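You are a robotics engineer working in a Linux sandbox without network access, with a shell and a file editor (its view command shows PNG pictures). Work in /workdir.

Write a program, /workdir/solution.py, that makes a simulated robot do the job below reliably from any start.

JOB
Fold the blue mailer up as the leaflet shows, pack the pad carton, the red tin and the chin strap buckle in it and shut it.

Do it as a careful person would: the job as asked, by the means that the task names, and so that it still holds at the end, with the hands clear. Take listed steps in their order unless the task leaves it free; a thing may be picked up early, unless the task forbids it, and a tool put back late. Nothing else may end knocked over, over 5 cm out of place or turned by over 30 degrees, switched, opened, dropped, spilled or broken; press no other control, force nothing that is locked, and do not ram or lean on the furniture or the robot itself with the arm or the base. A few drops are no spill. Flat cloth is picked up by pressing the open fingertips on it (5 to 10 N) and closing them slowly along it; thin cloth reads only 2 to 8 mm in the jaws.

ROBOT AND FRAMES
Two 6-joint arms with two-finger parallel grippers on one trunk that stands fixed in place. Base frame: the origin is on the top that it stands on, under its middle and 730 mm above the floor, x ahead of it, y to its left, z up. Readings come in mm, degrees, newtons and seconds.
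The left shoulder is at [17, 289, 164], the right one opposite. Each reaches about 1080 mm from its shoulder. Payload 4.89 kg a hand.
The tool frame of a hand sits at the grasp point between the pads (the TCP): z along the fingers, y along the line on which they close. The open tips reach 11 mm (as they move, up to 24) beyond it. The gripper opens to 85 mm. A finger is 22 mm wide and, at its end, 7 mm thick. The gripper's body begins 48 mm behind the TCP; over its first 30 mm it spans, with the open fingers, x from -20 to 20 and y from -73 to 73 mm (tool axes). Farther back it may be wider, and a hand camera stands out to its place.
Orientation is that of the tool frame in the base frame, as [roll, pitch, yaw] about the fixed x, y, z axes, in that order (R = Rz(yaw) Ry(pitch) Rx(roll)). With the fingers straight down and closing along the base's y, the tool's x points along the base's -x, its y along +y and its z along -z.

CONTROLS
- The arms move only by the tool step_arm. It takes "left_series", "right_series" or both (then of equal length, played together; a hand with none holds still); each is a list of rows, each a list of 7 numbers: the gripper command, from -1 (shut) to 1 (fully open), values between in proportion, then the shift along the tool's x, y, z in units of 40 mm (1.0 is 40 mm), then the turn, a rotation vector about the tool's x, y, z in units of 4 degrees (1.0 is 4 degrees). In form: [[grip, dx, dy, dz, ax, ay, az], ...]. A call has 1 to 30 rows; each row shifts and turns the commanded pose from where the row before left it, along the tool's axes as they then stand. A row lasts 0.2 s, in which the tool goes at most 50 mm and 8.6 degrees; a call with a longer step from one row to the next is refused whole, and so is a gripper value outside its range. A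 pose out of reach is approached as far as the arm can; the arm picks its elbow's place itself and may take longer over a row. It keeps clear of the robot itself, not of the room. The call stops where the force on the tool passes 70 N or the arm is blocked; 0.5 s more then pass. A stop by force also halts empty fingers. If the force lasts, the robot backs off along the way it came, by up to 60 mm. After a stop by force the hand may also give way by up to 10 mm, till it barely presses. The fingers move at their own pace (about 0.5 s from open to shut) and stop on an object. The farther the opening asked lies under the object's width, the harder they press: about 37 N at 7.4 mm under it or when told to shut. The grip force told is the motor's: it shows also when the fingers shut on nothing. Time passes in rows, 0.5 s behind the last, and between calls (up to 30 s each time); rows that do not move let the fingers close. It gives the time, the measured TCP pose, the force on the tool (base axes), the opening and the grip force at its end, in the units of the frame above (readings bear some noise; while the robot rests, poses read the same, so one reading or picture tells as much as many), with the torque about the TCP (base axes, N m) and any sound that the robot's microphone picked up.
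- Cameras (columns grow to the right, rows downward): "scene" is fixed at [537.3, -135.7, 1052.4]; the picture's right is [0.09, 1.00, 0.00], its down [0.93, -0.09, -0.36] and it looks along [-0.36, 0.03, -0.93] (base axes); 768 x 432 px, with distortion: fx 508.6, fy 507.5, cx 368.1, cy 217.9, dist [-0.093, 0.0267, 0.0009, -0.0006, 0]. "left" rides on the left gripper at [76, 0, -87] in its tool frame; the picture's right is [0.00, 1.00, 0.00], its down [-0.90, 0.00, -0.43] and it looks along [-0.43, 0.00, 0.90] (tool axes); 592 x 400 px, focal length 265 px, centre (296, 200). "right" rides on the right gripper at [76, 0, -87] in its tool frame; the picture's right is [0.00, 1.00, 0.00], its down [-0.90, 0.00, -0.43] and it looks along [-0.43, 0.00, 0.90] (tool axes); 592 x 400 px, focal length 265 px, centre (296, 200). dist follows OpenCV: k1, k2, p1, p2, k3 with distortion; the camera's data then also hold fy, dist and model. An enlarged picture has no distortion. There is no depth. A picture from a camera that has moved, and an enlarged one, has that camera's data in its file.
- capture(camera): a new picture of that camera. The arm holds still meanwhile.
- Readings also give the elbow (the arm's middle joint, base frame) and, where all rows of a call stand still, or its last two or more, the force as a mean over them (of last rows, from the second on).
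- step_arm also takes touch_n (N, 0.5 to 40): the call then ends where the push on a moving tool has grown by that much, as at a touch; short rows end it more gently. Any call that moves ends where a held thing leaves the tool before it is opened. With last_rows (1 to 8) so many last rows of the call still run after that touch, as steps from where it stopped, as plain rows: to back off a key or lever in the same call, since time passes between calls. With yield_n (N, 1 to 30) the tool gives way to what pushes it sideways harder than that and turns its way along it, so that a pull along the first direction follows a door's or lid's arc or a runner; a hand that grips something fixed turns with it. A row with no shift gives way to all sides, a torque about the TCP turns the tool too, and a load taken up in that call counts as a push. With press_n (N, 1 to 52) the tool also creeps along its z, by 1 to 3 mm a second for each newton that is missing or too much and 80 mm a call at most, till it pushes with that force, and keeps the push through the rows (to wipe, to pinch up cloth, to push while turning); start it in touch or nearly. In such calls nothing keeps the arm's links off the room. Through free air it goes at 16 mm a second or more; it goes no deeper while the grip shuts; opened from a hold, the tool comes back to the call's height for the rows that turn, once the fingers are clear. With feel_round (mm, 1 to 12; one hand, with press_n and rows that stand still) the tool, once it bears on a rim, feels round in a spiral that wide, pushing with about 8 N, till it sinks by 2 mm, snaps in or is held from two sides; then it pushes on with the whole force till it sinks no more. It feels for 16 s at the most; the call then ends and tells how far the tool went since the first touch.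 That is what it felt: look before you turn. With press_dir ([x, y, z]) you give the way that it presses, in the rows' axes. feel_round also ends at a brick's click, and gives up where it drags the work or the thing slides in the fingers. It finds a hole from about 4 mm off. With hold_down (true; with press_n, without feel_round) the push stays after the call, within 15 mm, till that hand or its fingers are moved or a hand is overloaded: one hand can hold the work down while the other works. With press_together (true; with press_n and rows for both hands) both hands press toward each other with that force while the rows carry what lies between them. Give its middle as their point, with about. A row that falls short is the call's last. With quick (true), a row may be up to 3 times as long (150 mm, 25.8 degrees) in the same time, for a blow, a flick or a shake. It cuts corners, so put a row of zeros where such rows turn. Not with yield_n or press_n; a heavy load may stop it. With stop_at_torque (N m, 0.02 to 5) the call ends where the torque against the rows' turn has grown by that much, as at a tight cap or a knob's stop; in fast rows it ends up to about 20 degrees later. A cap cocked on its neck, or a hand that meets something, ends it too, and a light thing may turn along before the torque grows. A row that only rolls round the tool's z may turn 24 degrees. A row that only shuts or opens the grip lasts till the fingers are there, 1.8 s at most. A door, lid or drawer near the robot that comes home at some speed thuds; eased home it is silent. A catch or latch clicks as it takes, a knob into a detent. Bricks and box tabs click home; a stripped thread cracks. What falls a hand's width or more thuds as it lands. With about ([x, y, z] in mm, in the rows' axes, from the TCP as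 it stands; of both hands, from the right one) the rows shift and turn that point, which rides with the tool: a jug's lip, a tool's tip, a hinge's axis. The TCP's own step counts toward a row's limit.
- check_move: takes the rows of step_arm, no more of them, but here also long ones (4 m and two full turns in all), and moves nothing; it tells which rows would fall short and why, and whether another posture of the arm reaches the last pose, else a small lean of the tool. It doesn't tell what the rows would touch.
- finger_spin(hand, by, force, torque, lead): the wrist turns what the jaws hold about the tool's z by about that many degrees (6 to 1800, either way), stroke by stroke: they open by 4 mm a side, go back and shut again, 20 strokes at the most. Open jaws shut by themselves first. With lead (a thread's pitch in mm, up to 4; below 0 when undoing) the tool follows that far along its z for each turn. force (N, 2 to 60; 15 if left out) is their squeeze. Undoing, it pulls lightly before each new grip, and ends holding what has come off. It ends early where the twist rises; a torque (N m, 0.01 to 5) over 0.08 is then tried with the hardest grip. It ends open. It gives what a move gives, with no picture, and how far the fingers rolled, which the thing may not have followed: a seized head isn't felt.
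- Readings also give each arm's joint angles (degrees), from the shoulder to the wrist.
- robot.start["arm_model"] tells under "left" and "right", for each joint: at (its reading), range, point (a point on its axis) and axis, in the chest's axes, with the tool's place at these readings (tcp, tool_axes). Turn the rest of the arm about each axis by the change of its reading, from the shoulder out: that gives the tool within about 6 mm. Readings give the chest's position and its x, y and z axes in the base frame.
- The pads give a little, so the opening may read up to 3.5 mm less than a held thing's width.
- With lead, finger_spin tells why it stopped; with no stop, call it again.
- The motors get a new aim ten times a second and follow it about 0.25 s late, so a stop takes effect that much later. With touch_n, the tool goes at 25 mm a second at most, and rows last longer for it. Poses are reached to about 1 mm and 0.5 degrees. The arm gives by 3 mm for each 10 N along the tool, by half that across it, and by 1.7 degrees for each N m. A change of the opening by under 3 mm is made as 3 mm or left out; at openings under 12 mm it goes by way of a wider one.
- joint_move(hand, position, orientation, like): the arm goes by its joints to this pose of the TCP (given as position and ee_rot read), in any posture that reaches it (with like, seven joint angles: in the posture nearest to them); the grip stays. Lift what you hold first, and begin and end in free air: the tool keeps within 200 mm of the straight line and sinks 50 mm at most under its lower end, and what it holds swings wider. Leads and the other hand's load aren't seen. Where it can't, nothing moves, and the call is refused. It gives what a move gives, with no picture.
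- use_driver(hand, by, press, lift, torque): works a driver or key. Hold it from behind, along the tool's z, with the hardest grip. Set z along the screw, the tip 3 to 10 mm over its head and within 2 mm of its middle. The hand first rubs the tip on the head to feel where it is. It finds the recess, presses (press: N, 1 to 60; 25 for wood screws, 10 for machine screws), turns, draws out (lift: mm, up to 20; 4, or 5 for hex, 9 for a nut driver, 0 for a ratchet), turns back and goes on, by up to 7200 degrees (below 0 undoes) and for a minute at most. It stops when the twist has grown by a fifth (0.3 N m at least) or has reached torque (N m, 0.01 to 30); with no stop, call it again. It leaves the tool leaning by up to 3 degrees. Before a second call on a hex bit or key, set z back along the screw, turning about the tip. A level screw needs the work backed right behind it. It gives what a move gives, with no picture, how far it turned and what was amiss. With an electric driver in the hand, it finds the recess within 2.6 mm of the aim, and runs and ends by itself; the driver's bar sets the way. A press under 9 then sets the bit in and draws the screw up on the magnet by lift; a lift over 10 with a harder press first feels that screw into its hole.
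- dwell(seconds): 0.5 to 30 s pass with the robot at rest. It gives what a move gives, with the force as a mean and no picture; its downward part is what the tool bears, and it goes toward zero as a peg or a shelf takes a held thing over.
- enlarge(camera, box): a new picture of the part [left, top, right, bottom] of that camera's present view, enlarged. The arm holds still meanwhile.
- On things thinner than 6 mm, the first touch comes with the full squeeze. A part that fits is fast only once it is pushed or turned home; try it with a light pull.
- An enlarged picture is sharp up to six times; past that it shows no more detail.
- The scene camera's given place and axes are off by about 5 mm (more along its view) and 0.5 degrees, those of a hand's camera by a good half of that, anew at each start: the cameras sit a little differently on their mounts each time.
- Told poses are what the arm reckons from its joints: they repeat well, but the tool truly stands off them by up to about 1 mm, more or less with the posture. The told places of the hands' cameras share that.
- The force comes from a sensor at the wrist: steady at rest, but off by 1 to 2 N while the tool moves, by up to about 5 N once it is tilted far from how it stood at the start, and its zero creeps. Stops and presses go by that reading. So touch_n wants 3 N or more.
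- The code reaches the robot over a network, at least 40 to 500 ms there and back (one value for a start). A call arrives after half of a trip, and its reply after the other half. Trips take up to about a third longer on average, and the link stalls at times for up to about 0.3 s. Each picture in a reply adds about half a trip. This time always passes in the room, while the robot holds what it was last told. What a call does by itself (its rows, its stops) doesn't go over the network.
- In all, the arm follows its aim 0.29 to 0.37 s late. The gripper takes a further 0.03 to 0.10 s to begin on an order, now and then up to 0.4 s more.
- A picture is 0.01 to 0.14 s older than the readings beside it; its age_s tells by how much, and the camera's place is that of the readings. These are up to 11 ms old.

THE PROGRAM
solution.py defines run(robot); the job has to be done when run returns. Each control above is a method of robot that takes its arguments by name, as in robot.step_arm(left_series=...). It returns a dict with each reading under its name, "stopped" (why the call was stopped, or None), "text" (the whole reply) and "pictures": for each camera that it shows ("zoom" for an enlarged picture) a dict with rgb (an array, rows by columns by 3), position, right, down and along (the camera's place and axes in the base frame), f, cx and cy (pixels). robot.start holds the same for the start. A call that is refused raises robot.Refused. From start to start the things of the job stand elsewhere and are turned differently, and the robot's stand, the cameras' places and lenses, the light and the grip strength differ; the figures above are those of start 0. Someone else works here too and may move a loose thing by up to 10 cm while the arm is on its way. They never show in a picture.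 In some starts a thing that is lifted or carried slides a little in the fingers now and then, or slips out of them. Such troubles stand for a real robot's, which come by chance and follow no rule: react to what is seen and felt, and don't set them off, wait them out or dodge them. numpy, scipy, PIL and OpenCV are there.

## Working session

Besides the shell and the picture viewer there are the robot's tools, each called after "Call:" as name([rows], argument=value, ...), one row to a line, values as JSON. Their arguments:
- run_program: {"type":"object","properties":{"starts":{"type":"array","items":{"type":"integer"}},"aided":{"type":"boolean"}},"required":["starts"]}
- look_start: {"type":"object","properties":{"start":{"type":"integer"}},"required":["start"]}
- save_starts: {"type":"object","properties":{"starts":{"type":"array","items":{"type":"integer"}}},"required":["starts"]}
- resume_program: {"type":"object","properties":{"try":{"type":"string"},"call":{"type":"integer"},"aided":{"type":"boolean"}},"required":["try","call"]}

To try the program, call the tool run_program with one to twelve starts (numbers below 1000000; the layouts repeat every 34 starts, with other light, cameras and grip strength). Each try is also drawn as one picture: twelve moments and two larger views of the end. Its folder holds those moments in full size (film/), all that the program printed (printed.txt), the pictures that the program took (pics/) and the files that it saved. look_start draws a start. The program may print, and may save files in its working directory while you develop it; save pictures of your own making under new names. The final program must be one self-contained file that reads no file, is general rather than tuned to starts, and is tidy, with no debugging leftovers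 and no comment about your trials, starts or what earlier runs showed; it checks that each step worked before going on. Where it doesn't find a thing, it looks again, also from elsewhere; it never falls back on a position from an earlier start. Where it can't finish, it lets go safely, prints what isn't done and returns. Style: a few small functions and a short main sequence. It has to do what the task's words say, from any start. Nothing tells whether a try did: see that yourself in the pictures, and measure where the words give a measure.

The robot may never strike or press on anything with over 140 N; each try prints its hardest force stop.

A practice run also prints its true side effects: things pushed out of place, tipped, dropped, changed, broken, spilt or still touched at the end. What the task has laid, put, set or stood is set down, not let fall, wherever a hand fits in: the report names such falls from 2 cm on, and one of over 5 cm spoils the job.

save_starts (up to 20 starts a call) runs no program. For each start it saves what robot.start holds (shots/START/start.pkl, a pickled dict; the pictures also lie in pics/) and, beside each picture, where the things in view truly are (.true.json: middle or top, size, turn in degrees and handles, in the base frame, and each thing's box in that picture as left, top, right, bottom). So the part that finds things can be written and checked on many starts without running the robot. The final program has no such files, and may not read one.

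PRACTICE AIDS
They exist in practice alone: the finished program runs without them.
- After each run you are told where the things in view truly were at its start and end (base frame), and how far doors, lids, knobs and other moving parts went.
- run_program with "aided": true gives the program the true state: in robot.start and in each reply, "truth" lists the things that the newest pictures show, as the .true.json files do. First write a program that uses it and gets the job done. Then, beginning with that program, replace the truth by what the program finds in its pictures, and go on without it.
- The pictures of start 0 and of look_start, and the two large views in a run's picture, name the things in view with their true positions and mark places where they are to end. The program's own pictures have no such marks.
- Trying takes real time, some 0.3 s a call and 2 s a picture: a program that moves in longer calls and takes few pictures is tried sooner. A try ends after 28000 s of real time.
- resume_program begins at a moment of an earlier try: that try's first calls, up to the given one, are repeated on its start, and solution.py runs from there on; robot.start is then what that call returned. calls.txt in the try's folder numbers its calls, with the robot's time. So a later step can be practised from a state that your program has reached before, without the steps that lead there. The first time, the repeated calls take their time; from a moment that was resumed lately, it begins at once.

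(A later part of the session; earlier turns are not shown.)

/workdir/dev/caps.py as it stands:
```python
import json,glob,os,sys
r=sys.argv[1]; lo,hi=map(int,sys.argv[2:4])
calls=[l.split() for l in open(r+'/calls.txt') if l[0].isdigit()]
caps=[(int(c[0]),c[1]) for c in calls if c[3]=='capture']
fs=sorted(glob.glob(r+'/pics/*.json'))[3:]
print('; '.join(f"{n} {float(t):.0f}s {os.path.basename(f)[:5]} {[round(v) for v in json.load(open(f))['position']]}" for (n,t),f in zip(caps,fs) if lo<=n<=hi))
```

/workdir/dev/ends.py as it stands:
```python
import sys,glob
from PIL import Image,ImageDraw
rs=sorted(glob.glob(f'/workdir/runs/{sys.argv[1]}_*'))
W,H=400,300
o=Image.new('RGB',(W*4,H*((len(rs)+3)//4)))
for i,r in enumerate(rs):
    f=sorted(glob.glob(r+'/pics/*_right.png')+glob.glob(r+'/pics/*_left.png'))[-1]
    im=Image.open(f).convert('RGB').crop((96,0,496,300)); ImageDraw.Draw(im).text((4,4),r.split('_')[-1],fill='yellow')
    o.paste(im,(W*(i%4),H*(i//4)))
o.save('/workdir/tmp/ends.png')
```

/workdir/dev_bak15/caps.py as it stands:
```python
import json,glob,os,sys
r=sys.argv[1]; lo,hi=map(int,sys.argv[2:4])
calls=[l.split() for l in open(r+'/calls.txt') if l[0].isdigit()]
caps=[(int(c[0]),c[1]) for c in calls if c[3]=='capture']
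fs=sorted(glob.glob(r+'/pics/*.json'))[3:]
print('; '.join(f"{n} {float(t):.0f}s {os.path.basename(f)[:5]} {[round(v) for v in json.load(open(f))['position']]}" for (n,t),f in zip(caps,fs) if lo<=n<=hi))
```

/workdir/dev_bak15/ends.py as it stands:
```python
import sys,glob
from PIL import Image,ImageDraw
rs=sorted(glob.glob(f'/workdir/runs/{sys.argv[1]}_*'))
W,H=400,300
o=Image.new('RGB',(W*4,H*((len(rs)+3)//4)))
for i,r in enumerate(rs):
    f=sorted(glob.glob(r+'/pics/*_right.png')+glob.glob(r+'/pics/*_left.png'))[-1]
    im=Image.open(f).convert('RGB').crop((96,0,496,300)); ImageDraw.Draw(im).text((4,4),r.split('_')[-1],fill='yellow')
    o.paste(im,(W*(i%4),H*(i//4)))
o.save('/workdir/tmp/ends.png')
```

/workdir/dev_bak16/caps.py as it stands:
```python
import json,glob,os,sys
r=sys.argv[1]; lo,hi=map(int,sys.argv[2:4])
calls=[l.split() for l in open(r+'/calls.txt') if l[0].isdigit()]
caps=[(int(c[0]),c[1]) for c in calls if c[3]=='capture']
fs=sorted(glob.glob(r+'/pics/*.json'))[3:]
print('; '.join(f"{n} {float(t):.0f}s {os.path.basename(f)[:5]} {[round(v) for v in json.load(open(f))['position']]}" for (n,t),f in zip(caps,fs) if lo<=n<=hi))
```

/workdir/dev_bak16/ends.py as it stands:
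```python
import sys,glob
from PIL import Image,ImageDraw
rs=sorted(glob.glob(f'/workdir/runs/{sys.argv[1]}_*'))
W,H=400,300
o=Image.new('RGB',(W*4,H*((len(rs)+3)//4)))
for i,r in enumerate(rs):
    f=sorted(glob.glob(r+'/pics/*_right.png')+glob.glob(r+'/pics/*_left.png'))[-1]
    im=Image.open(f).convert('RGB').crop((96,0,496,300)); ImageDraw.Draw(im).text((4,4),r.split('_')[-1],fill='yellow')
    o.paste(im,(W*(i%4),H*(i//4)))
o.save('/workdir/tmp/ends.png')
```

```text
truly, at the start (base frame, mm): blue mailer middle [207.0, -77.0, 2.0], turned 126.0 degrees; pad carton middle [264.0, -371.0, 9.0], turned -43.0 degrees; red tin middle [204.0, 171.0, 9.0], turned -177.0 degrees; chin strap buckle middle [201.0, 266.0, 8.0], turned 75.0 degrees; vice screw bar middle [430.0, 428.0, 216.0], turned to -0.0 degrees (shut 0.0, open 200.0); vice jaw middle [430.0, 502.0, 240.0], slid to -0.0 (shut 0.0, open 80.0); blue mailer left inner wall middle [321.0, -235.0, 2.0], turned to 0.0 degrees (shut 90.0, open 0.0); blue mailer left wall top middle [301.0, -207.0, 2.0], turned to 0.0 degrees (shut 90.0, open 0.0); blue mailer left front ear middle [345.0, -120.0, 2.0], turned to -0.0 degrees (shut 90.0, open 0.0); blue mailer left outer wall middle [281.0, -179.0, 2.0], turned to -0.0 degrees (shut 90.0, open 0.0); blue mailer left back ear middle [204.0, -221.0, 2.0], turned to 0.0 degrees (shut 90.0, open 0.0); blue mailer front wall middle [278.0, -26.0, 2.0], turned to 0.0 degrees (shut 90.0, open 0.0); sanding block middle [760.0, 628.0, 185.0], turned -6.0 degrees
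truly, at the end (base frame, mm): blue mailer middle [309.0, -51.0, 2.0], turned -76.0 degrees; pad carton middle [319.0, -101.0, 12.0], turned -164.0 degrees; blue mailer inside top [312.0, -50.0, 3.0], turned -76.0 degrees; red tin middle [313.0, 10.0, 12.0], turned 26.0 degrees; chin strap buckle middle [296.0, -41.0, 11.0], turned -164.0 degrees; vice screw bar middle [430.0, 428.0, 216.0], turned to -0.0 degrees (shut 0.0, open 200.0); vice jaw middle [430.0, 502.0, 240.0], slid to -0.0 (shut 0.0, open 80.0); blue mailer right wall top middle [330.0, -139.0, 64.0], turned to 93.6 degrees (shut 90.0, open 0.0); blue mailer right outer wall middle [331.0, -142.0, 33.0], turned to 89.6 degrees (shut 90.0, open 0.0); blue mailer right lid wing middle [329.0, -130.0, 39.0], turned to 91.7 degrees (shut 90.0, open 0.0); blue mailer right inner wall middle [329.0, -135.0, 33.0], turned to 85.7 degrees (shut 90.0, open 0.0); blue mailer right front ear middle [299.0, -146.0, 32.0], turned to 89.5 degrees (shut 90.0, open 0.0); blue mailer lid middle [309.0, -51.0, 62.0], turned to 91.5 degrees (shut 90.0, open 0.0); blue mailer back wall middle [363.0, -37.0, 33.0], turned to 90.9 degrees (shut 90.0, open 0.0); blue mailer left wall top middle [287.0, 37.0, 64.0], turned to 91.1 degrees (shut 90.0, open 0.0); blue mailer tuck flap middle [256.0, -64.0, 32.0], turned to 88.1 degrees (shut 90.0, open 0.0)
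truly, parts that move: vice screw bar turns from 0 (shut) to 200 (open) degrees: -0 at the start, -0 to -0 on the way, -0 at the end; vice jaw slides from 0 (shut) to 80 (open) mm: -0 at the start, -0 to -0 on the way, -0 at the end; blue mailer left inner wall turns from 90 (shut) to 0 (open) degrees: 0 at the start, 0 to 103.2 on the way, 88.3 at the end; blue mailer left wall top turns from 90 (shut) to 0 (open) degrees: 0 at the start, -0.7 to 99.1 on the way, 91.1 at the end; blue mailer left front ear turns from 90 (shut) to 0 (open) degrees: -0 at the start, -22.4 to 144 on the way, 89.5 at the end; blue mailer left outer wall turns from 90 (shut) to 0 (open) degrees: -0 at the start, -0.1 to 90.4 on the way, 89.6 at the end; blue mailer left back ear turns from 90 (shut) to 0 (open) degrees: 0 at the start, -42.6 to 144.2 on the way, 89.5 at the end; blue mailer front wall turns from 90 (shut) to 0 (open) degrees: 0 at the start, 0 to 144.6 on the way, 89.3 at the end
The mailer is folded, packed and shut.

start 544: the program ran to its end; ended at 1117 s after 432 calls; force stops 0; side effects: none; picture: runs/106_start544/film.png
truly, at the start (base frame, mm): blue mailer middle [175.0, -87.0, 2.0], turned 60.0 degrees; pad carton middle [214.0, -429.0, 9.0], turned 128.0 degrees; blue mailer inside top [171.0, -85.0, 3.0], turned 60.0 degrees; red tin middle [255.0, 253.0, 9.0], turned 139.0 degrees; vice screw bar middle [380.0, 428.0, 216.0], turned to -0.0 degrees (shut 0.0, open 200.0); vice jaw middle [380.0, 502.0, 240.0], slid to -0.0 (shut 0.0, open 80.0); blue mailer front wall middle [251.0, -131.0, 2.0], turned to 0.0 degrees (shut 90.0, open 0.0)
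truly, at the end (base frame, mm): blue mailer middle [261.0, -50.0, 2.0], turned -76.0 degrees; pad carton middle [277.0, -98.0, 12.0], turned 21.0 degrees; blue mailer inside top [265.0, -49.0, 3.0], turned -76.0 degrees; red tin middle [266.0, 11.0, 12.0], turned -14.0 degrees; chin strap buckle middle [249.0, -41.0, 11.0], turned -164.0 degrees; vice screw bar middle [380.0, 428.0, 216.0], turned to -0.0 degrees (shut 0.0, open 200.0); vice jaw middle [380.0, 502.0, 240.0], slid to -0.0 (shut 0.0, open 80.0); blue mailer right wall top middle [283.0, -138.0, 64.0], turned to 93.2 degrees (shut 90.0, open 0.0); blue mailer right outer wall middle [284.0, -141.0, 33.0], turned to 89.6 degrees (shut 90.0, open 0.0); blue mailer right lid wing middle [282.0, -129.0, 39.0], turned to 90.7 degrees (shut 90.0, open 0.0); blue mailer right inner wall middle [282.0, -134.0, 33.0], turned to 86.1 degrees (shut 90.0, open 0.0); blue mailer right front ear middle [252.0, -145.0, 32.0], turned to 89.5 degrees (shut 90.0, open 0.0); blue mailer lid middle [261.0, -50.0, 62.0], turned to 91.5 degrees (shut 90.0, open 0.0); blue mailer back wall middle [315.0, -36.0, 33.0], turned to 90.9 degrees (shut 90.0, open 0.0); blue mailer left wall top middle [239.0, 37.0, 64.0], turned to 91.5 degrees (shut 90.0, open 0.0); blue mailer tuck flap middle [209.0, -63.0, 32.0], turned to 88.1 degrees (shut 90.0, open 0.0)
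truly, parts that move: vice screw bar turns from 0 (shut) to 200 (open) degrees: -0 at the start, -0 to -0 on the way, -0 at the end; vice jaw slides from 0 (shut) to 80 (open) mm: -0 at the start, -0 to -0 on the way, -0 at the end; blue mailer front wall turns from 90 (shut) to 0 (open) degrees: 0 at the start, 0 to 146.2 on the way, 89.3 at the end; blue mailer right outer wall turns from 90 (shut) to 0 (open) degrees: -0 at the start, -0 to 90.4 on the way, 89.6 at the end; blue mailer right front ear turns from 90 (shut) to 0 (open) degrees: -0 at the start, -27.1 to 144.5 on the way, 89.5 at the end; blue mailer back wall turns from 90 (shut) to 0 (open) degrees: -0 at the start, -0 to 152.3 on the way, 90.9 at the end; blue mailer lid turns from 90 (shut) to 0 (open) degrees: -0 at the start, -2.6 to 91.5 on the way, 91.5 at the end; blue mailer right inner wall turns from 90 (shut) to 0 (open) degrees: 0 at the start, 0 to 111.3 on the way, 86.1 at the end
The mailer is folded, packed and shut.

start 545: the program ran to its end; ended at 1025 s after 430 calls; force stops 0; side effects: none; picture: runs/106_start545/film.png
truly, at the start (base frame, mm): blue mailer middle [194.0, -33.0, 2.0], turned 75.0 degrees; pad carton middle [13.0, -264.0, 9.0], turned -53.0 degrees; blue mailer inside top [191.0, -31.0, 3.0], turned 75.0 degrees; red tin middle [192.0, 347.0, 9.0], turned 174.0 degrees; chin strap buckle middle [277.0, 378.0, 8.0], turned 140.0 degrees; vice screw bar middle [380.0, 528.0, 216.0], turned to -0.0 degrees (shut 0.0, open 200.0); vice jaw middle [380.0, 602.0, 240.0], slid to -0.0 (shut 0.0, open 80.0); blue mailer right front ear middle [308.0, 56.0, 2.0], turned to -0.0 degrees (shut 90.0, open 0.0); blue mailer front wall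 middle [279.0, -55.0, 2.0], turned to 0.0 degrees (shut 90.0, open 0.0); blue mailer right outer wall middle [227.0, 88.0, 2.0], turned to -0.0 degrees (shut 90.0, open 0.0); sanding block middle [710.0, 728.0, 185.0], turned -6.0 degrees; blue mailer right wall top middle [236.0, 122.0, 2.0], turned to 0.0 degrees (shut 90.0, open 0.0); blue mailer right inner wall middle [245.0, 155.0, 2.0], turned to 0.0 degrees (shut 90.0, open 0.0); blue mailer left front ear middle [248.0, -166.0, 2.0], turned to -0.0 degrees (shut 90.0, open 0.0); blue mailer right back ear middle [141.0, 101.0, 2.0], turned to 0.0 degrees (shut 90.0, open 0.0); blue mailer left outer wall middle [162.0, -153.0, 2.0], turned to -0.0 degrees (shut 90.0, open 0.0)
truly, at the end (base frame, mm): blue mailer middle [261.0, -52.0, 2.0], turned -76.0 degrees; pad carton middle [275.0, -102.0, 12.0], turned 20.0 degrees; blue mailer inside top [265.0, -51.0, 3.0], turned -76.0 degrees; red tin middle [270.0, 11.0, 12.0], turned -52.0 degrees; chin strap buckle middle [251.0, -35.0, 11.0], turned 8.0 degrees; blue mailer right wall top middle [283.0, -140.0, 65.0], turned to 89.8 degrees (shut 90.0, open 0.0); blue mailer right outer wall middle [284.0, -143.0, 33.0], turned to 89.6 degrees (shut 90.0, open 0.0); blue mailer right lid wing middle [282.0, -131.0, 39.0], turned to 91.5 degrees (shut 90.0, open 0.0); blue mailer right inner wall middle [282.0, -136.0, 34.0], turned to 89.5 degrees (shut 90.0, open 0.0); blue mailer right front ear middle [252.0, -147.0, 32.0], turned to 89.5 degrees (shut 90.0, open 0.0); blue mailer lid middle [262.0, -52.0, 62.0], turned to 91.5 degrees (shut 90.0, open 0.0); blue mailer back wall middle [316.0, -39.0, 33.0], turned to 90.9 degrees (shut 90.0, open 0.0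); blue mailer left wall top middle [240.0, 36.0, 64.0], turned to 92.7 degrees (shut 90.0, open 0.0); blue mailer tuck flap middle [209.0, -65.0, 32.0], turned to 88.1 degrees (shut 90.0, open 0.0); blue mailer front wall middle [206.0, -66.0, 33.0], turned to 89.3 degrees (shut 90.0, open 0.0); blue mailer left outer wall middle [239.0, 39.0, 33.0], turned to 89.6 degrees (shut 90.0, open 0.0)
truly, parts that move: vice screw bar turns from 0 (shut) to 200 (open) degrees: -0 at the start, -0 to -0 on the way, -0 at the end; vice jaw slides from 0 (shut) to 80 (open) mm: -0 at the start, -0 to -0 on the way, -0 at the end; blue mailer right front ear turns from 90 (shut) to 0 (open) degrees: -0 at the start, -26.5 to 144.9 on the way, 89.5 at the end; blue mailer front wall turns from 90 (shut) to 0 (open) degrees: 0 at the start, 0 to 146 on the way, 89.3 at the end; blue mailer right outer wall turns from 90 (shut) to 0 (open) degrees: -0 at the start, -0 to 90.4 on the way, 89.6 at the end; blue mailer right wall top turns from 90 (shut) to 0 (open) degrees: 0 at the start, 0 to 98.9 on the way, 89.8 at the end; blue mailer right inner wall turns from 90 (shut) to 0 (open) degrees: 0 at the start, 0 to 109.2 on the way, 89.5 at the end; blue mailer left front ear turns from 90 (shut) to 0 (open) degrees: -0 at the start, -26.5 to 144.9 on the way, 89.5 at the end
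The mailer is folded, packed and shut.

start 546: the program ran to its end; ended at 1052 s after 419 calls; force stops 0; side effects: none; picture: runs/106_start546/film.png
truly, at the start (base frame, mm): blue mailer middle [228.0, -16.0, 2.0], turned 87.0 degrees; pad carton middle [262.0, -329.0, 9.0], turned -100.0 degrees; blue mailer inside top [224.0, -16.0, 3.0], turned 87.0 degrees; red tin middle [214.0, 319.0, 9.0], turned 8.0 degrees; masking tape middle [665.0, 838.0, 183.0], turned -90.0 degrees; vice jaw middle [430.0, 552.0, 240.0], slid to -0.0 (shut 0.0, open 80.0); vice screw bar middle [430.0, 478.0, 216.0], turned to -0.0 degrees (shut 0.0, open 200.0); blue mailer left front ear middle [309.0, -135.0, 2.0], turned to -0.0 degrees (shut 90.0, open 0.0); blue mailer front wall middle [315.0, -20.0, 2.0], turned to 0.0 degrees (shut 90.0, open 0.0); blue mailer left outer wall middle [222.0, -141.0, 2.0], turned to -0.0 degrees (shut 90.0, open 0.0); blue mailer left wall top middle [221.0, -176.0, 2.0], turned to 0.0 degrees (shut 90.0, open 0.0); blue mailer left inner wall middle [219.0, -210.0, 2.0], turned to 0.0 degrees (shut 90.0, open 0.0); blue mailer right front ear middle [319.0, 95.0, 2.0], turned to -0.0 degrees (shut 90.0, open 0.0)
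truly, at the end (base frame, mm): blue mailer middle [309.0, -50.0, 2.0], turned -76.0 degrees; pad carton middle [322.0, -99.0, 12.0], turned 20.0 degrees; blue mailer inside top [312.0, -49.0, 3.0], turned -76.0 degrees; red tin middle [317.0, 11.0, 12.0], turned -117.0 degrees; chin strap buckle middle [297.0, -41.0, 11.0], turned -164.0 degrees; vice screw bar middle [430.0, 478.0, 216.0], turned to -0.0 degrees (shut 0.0, open 200.0); vice jaw middle [430.0, 552.0, 240.0], slid to -0.0 (shut 0.0, open 80.0); blue mailer right wall top middle [330.0, -138.0, 64.0], turned to 92.7 degrees (shut 90.0, open 0.0); blue mailer right outer wall middle [331.0, -141.0, 33.0], turned to 89.6 degrees (shut 90.0, open 0.0); blue mailer right lid wing middle [330.0, -129.0, 39.0], turned to 90.5 degrees (shut 90.0, open 0.0); blue mailer right inner wall middle [329.0, -134.0, 33.0], turned to 86.6 degrees (shut 90.0, open 0.0); blue mailer right front ear middle [300.0, -145.0, 32.0], turned to 89.5 degrees (shut 90.0, open 0.0); blue mailer lid middle [309.0, -50.0, 62.0], turned to 91.5 degrees (shut 90.0, open 0.0); blue mailer back wall middle [363.0, -37.0, 33.0], turned to 90.9 degrees (shut 90.0, open 0.0); blue mailer left wall top middle [287.0, 37.0, 64.0], turned to 92.8 degrees (shut 90.0, open 0.0); blue mailer tuck flap middle [256.0, -63.0, 32.0], turned to 88.1 degrees (shut 90.0, open 0.0)
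truly, parts that move: vice jaw slides from 0 (shut) to 80 (open) mm: -0 at the start, -0 to -0 on the way, -0 at the end; vice screw bar turns from 0 (shut) to 200 (open) degrees: -0 at the start, -0 to -0 on the way, -0 at the end; blue mailer left front ear turns from 90 (shut) to 0 (open) degrees: -0 at the start, -26.4 to 145.4 on the way, 89.5 at the end; blue mailer front wall turns from 90 (shut) to 0 (open) degrees: 0 at the start, 0 to 146 on the way, 89.4 at the end; blue mailer left outer wall turns from 90 (shut) to 0 (open) degrees: -0 at the start, -0 to 90.4 on the way, 89.6 at the end; blue mailer left wall top turns from 90 (shut) to 0 (open) degrees: 0 at the start, -0.8 to 99.4 on the way, 92.8 at the end; blue mailer left inner wall turns from 90 (shut) to 0 (open) degrees: 0 at the start, 0 to 108.9 on the way, 86.6 at the end; blue mailer right front ear turns from 90 (shut) to 0 (open) degrees: -0 at the start, -26.4 to 144.7 on the way, 89.5 at the end
The mailer is folded, packed and shut.

start 562: the program ran to its end; ended at 1025 s after 435 calls; force stops 0; side effects: none; picture: runs/106_start562/film.png
truly, at the start (base frame, mm): blue mailer middle [242.0, -80.0, 2.0], turned 99.0 degrees; pad carton middle [261.0, -421.0, 9.0], turned -144.0 degrees; blue mailer inside top [238.0, -81.0, 3.0], turned 99.0 degrees; red tin middle [81.0, 88.0, 9.0], turned 111.0 degrees; chin strap buckle middle [117.0, 250.0, 8.0], turned 59.0 degrees; blue mailer left inner wall middle [274.0, -272.0, 2.0], turned to 0.0 degrees (shut 90.0, open 0.0); blue mailer left front ear middle [346.0, -180.0, 2.0], turned to -0.0 degrees (shut 90.0, open 0.0); blue mailer left wall top middle [268.0, -238.0, 2.0], turned to 0.0 degrees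 (shut 90.0, open 0.0); blue mailer left outer wall middle [262.0, -204.0, 2.0], turned to -0.0 degrees (shut 90.0, open 0.0); vice screw bar middle [380.0, 428.0, 216.0], turned to -0.0 degrees (shut 0.0, open 200.0); blue mailer right front ear middle [309.0, 47.0, 2.0], turned to -0.0 degrees (shut 90.0, open 0.0); blue mailer front wall middle [328.0, -66.0, 2.0], turned to 0.0 degrees (shut 90.0, open 0.0); blue mailer left back ear middle [175.0, -208.0, 2.0], turned to 0.0 degrees (shut 90.0, open 0.0)
truly, at the end (base frame, mm): blue mailer middle [261.0, -51.0, 2.0], turned -76.0 degrees; pad carton middle [275.0, -100.0, 12.0], turned 20.0 degrees; blue mailer inside top [265.0, -50.0, 3.0], turned -76.0 degrees; red tin middle [266.0, 10.0, 12.0], turned -52.0 degrees; chin strap buckle middle [250.0, -41.0, 11.0], turned -164.0 degrees; vice screw bar middle [380.0, 428.0, 216.0], turned to -0.0 degrees (shut 0.0, open 200.0); vice jaw middle [380.0, 503.0, 240.0], slid to -0.0 (shut 0.0, open 80.0); blue mailer right wall top middle [283.0, -138.0, 64.0], turned to 93.2 degrees (shut 90.0, open 0.0); blue mailer right outer wall middle [284.0, -141.0, 33.0], turned to 89.6 degrees (shut 90.0, open 0.0); blue mailer right lid wing middle [282.0, -129.0, 39.0], turned to 91.2 degrees (shut 90.0, open 0.0); blue mailer right inner wall middle [282.0, -134.0, 33.0], turned to 86.2 degrees (shut 90.0, open 0.0); blue mailer right front ear middle [252.0, -146.0, 32.0], turned to 89.5 degrees (shut 90.0, open 0.0); blue mailer lid middle [261.0, -51.0, 62.0], turned to 91.5 degrees (shut 90.0, open 0.0); blue mailer back wall middle [315.0, -37.0, 33.0], turned to 90.9 degrees (shut 90.0, open 0.0); blue mailer left wall top middle [239.0, 37.0, 64.0], turned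 to 91.2 degrees (shut 90.0, open 0.0); blue mailer tuck flap middle [209.0, -64.0, 32.0], turned to 88.1 degrees (shut 90.0, open 0.0)
truly, parts that move: blue mailer left inner wall turns from 90 (shut) to 0 (open) degrees: 0 at the start, 0 to 111.3 on the way, 88.2 at the end; blue mailer left front ear turns from 90 (shut) to 0 (open) degrees: -0 at the start, -24.9 to 144.4 on the way, 89.5 at the end; blue mailer left wall top turns from 90 (shut) to 0 (open) degrees: 0 at the start, -0.8 to 99.5 on the way, 91.2 at the end; blue mailer left outer wall turns from 90 (shut) to 0 (open) degrees: -0 at the start, -0 to 90.4 on the way, 89.6 at the end; vice screw bar turns from 0 (shut) to 200 (open) degrees: -0 at the start, -0 to -0 on the way, -0 at the end; blue mailer right front ear turns from 90 (shut) to 0 (open) degrees: -0 at the start, -24.9 to 145.5 on the way, 89.5 at the end; blue mailer front wall turns from 90 (shut) to 0 (open) degrees: 0 at the start, 0 to 145.5 on the way, 89.4 at the end; blue mailer left back ear turns from 90 (shut) to 0 (open) degrees: 0 at the start, -42.2 to 145.6 on the way, 89.5 at the end
The mailer is folded, packed and shut.

start 553: the program ran to its end; ended at 1040 s after 405 calls; force stops 0; side effects: none; picture: runs/106_start553/film.png
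truly, at the start (base frame, mm): blue mailer middle [260.0, -99.0, 2.0], turned 120.0 degrees; pad carton middle [329.0, -392.0, 9.0], turned 114.0 degrees; blue mailer inside top [257.0, -101.0, 3.0], turned 120.0 degrees; red tin middle [286.0, 184.0, 9.0], turned 63.0 degrees; chin strap buckle middle [66.0, 164.0, 8.0], turned -171.0 degrees; blue mailer left inner wall middle [356.0, -268.0, 2.0], turned to 0.0 degrees (shut 90.0, open 0.0); blue mailer front wall middle [336.0, -55.0, 2.0], turned to 0.0 degrees (shut 90.0, open 0.0); blue mailer left wall top middle [339.0, -238.0, 2.0], turned to 0.0 degrees (shut 90.0, open 0.0); blue mailer right front ear middle [278.0, 44.0, 2.0], turned to -0.0 degrees (shut 90.0, open 0.0); blue mailer left front ear middle [392.0, -156.0, 2.0], turned to -0.0 degrees (shut 90.0, open 0.0); blue mailer left outer wall middle [322.0, -208.0, 2.0], turned to -0.0 degrees (shut 90.0, open 0.0)
truly, at the end (base frame, mm): blue mailer middle [310.0, -52.0, 2.0], turned -76.0 degrees; pad carton middle [322.0, -104.0, 12.0], turned 17.0 degrees; blue mailer inside top [314.0, -51.0, 3.0], turned -76.0 degrees; red tin middle [317.0, 7.0, 12.0], turned -91.0 degrees; chin strap buckle middle [298.0, -44.0, 11.0], turned -166.0 degrees; blue mailer right wall top middle [333.0, -140.0, 64.0], turned to 93.9 degrees (shut 90.0, open 0.0); blue mailer right outer wall middle [333.0, -143.0, 33.0], turned to 89.6 degrees (shut 90.0, open 0.0); blue mailer right lid wing middle [332.0, -132.0, 39.0], turned to 88.9 degrees (shut 90.0, open 0.0); blue mailer right inner wall middle [332.0, -136.0, 33.0], turned to 85.6 degrees (shut 90.0, open 0.0); blue mailer right front ear middle [302.0, -147.0, 32.0], turned to 89.5 degrees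 (shut 90.0, open 0.0); blue mailer lid middle [311.0, -52.0, 62.0], turned to 91.5 degrees (shut 90.0, open 0.0); blue mailer back wall middle [365.0, -38.0, 33.0], turned to 90.9 degrees (shut 90.0, open 0.0); blue mailer left wall top middle [288.0, 35.0, 65.0], turned to 90.7 degrees (shut 90.0, open 0.0); blue mailer tuck flap middle [258.0, -65.0, 32.0], turned to 88.1 degrees (shut 90.0, open 0.0); blue mailer front wall middle [255.0, -66.0, 33.0], turned to 89.4 degrees (shut 90.0, open 0.0); blue mailer left outer wall middle [287.0, 38.0, 33.0], turned to 89.6 degrees (shut 90.0, open 0.0)
truly, parts that move: blue mailer left inner wall turns from 90 (shut) to 0 (open) degrees: 0 at the start, 0 to 109.1 on the way, 88.7 at the end; blue mailer front wall turns from 90 (shut) to 0 (open) degrees: 0 at the start, 0 to 144.4 on the way, 89.4 at the end; blue mailer left wall top turns from 90 (shut) to 0 (open) degrees: 0 at the start, -0.6 to 99.4 on the way, 90.7 at the end; blue mailer right front ear turns from 90 (shut) to 0 (open) degrees: -0 at the start, -21.9 to 145.1 on the way, 89.5 at the end; blue mailer left front ear turns from 90 (shut) to 0 (open) degrees: -0 at the start, -21.9 to 144 on the way, 89.5 at the end; blue mailer left outer wall turns from 90 (shut) to 0 (open) degrees: -0 at the start, -0.1 to 90.4 on the way, 89.6 at the end; blue mailer left back ear turns from 90 (shut) to 0 (open) degrees: 0 at the start, -45 to 145.9 on the way, 89.5 at the end; blue mailer right inner wall turns from 90 (shut) to 0 (open) degrees: 0 at the start, 0 to 108.5 on the way, 85.6 at the end
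The mailer is folded, packed and shut.
```

```bash
cd /workdir && python3 dev/ends.py 106; python3 dev/caps.py runs/106_start537 17 450; grep dwell runs/106_start537/calls.txt | tr '\n' ';'; echo; python3 dev/caps.py runs/099_start503 17 450;  grep dwell runs/099_start503/calls.txt | tr '\n' ';'
```

```text
17 35s 021_r [501, -287, 404]; 23 64s 030_l [322, 168, 174]; 31 81s 040_l [351, 321, 175]; 37 102s 049_r [342, -298, 347]; 65 169s 085_r [341, -297, 346]; 75 195s 097_r [289, -132, 348]; 99 275s 126_r [289, -129, 346]; 105 288s 133_r [287, -131, 347]; 127 346s 158_r [287, -130, 347]; 132 358s 163_l [255, -18, 348]; 154 417s 188_l [255, -20, 347]; 165 446s 200_r [292, -132, 347]; 172 461s 208_r [291, -131, 348]; 195 517s 233_r [291, -132, 348]; 206 546s 245_l [256, -22, 341]; 223 592s 263_l [257, -21, 347]; 228 606s 269_r [362, -363, 124]; 236 625s 277_r [374, -172, 126]; 242 643s 284_r [350, -210, 173]; 257 679s 300_r [291, -134, 349]; 263 696s 306_l [360, 302, 174]; 279 734s 323_l [255, -20, 347]; 283 743s 328_l [142, 172, 213]; 291 760s 336_l [220, 93, 215]; 296 774s 341_l [244, 22, 175]; 307 799s 353_l [254, -19, 346]; 316 820s 362_l [304, 29, 347]; 329 858s 376_l [305, 27, 348]; 337 877s 384_r [297, -127, 345]; 352 918s 400_r [294, -128, 347]; 361 935s 410_r [294, -128, 347]; 374 974s 423_r [295, -127, 348]; 384 996s 434_l [244, -5, 348]; 389 1007s 439_r [271, -119, 347]; 406 1052s 457_r [422, -82, 323]
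56 148.3 s dwell;83 222.3 s dwell;90 254.9 s dwell;110 306.4 s dwell;118 328.9 s dwell;137 375.9 s dwell;145 398.4 s dwell;160 436.1 s dwell;201 536.2 s dwell;321 839.2 s dwell;343 896.2 s dwell;366 954.1 s dwell;
17 33s 021_r [501, -287, 404]; 23 62s 030_l [321, 168, 174]; 31 78s 040_l [349, 323, 177]; 37 99s 049_r [341, -298, 347]; 65 162s 085_r [339, -298, 347]; 75 186s 097_r [288, -134, 347]; 99 264s 126_r [291, -129, 348]; 105 276s 133_r [289, -131, 347]; 127 331s 158_r [289, -130, 347]; 132 342s 163_l [255, -16, 349]; 154 399s 188_l [255, -21, 347]; 165 426s 200_r [292, -132, 348]; 172 441s 208_r [290, -131, 347]; 195 493s 233_r [291, -131, 347]; 206 521s 245_l [258, -20, 341]; 229 575s 270_l [257, -19, 347]; 234 589s 275_r [362, -364, 124]; 242 606s 284_r [375, -173, 126]; 248 624s 290_r [348, -212, 174]; 263 657s 306_r [290, -134, 348]; 269 673s 313_l [361, 304, 173]; 285 710s 330_l [257, -19, 348]; 289 718s 334_l [144, 172, 214]; 297 734s 342_l [220, 93, 215]; 302 747s 348_l [244, 21, 176]; 313 772s 359_l [256, -15, 347]; 322 791s 369_l [305, 31, 347]; 335 828s 383_l [303, 28, 347]; 343 845s 391_r [297, -127, 345]; 358 885s 407_r [295, -127, 348]; 367 901s 416_r [294, -128, 348]; 380 938s 430_r [294, -126, 347]; 390 958s 440_l [243, -5, 348]; 395 968s 446_r [270, -120, 347]; 412 1011s 463_r [421, -83, 323]
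56 141.9 s dwell;83 212.8 s dwell;90 244.6 s dwell;110 293.7 s dwell;118 315.2 s dwell;137 359.8 s dwell;145 381.3 s dwell;160 417.2 s dwell;201 511.9 s dwell;327 809.5 s dwell;349 863.8 s dwell;372 918.8 s dwell;
```

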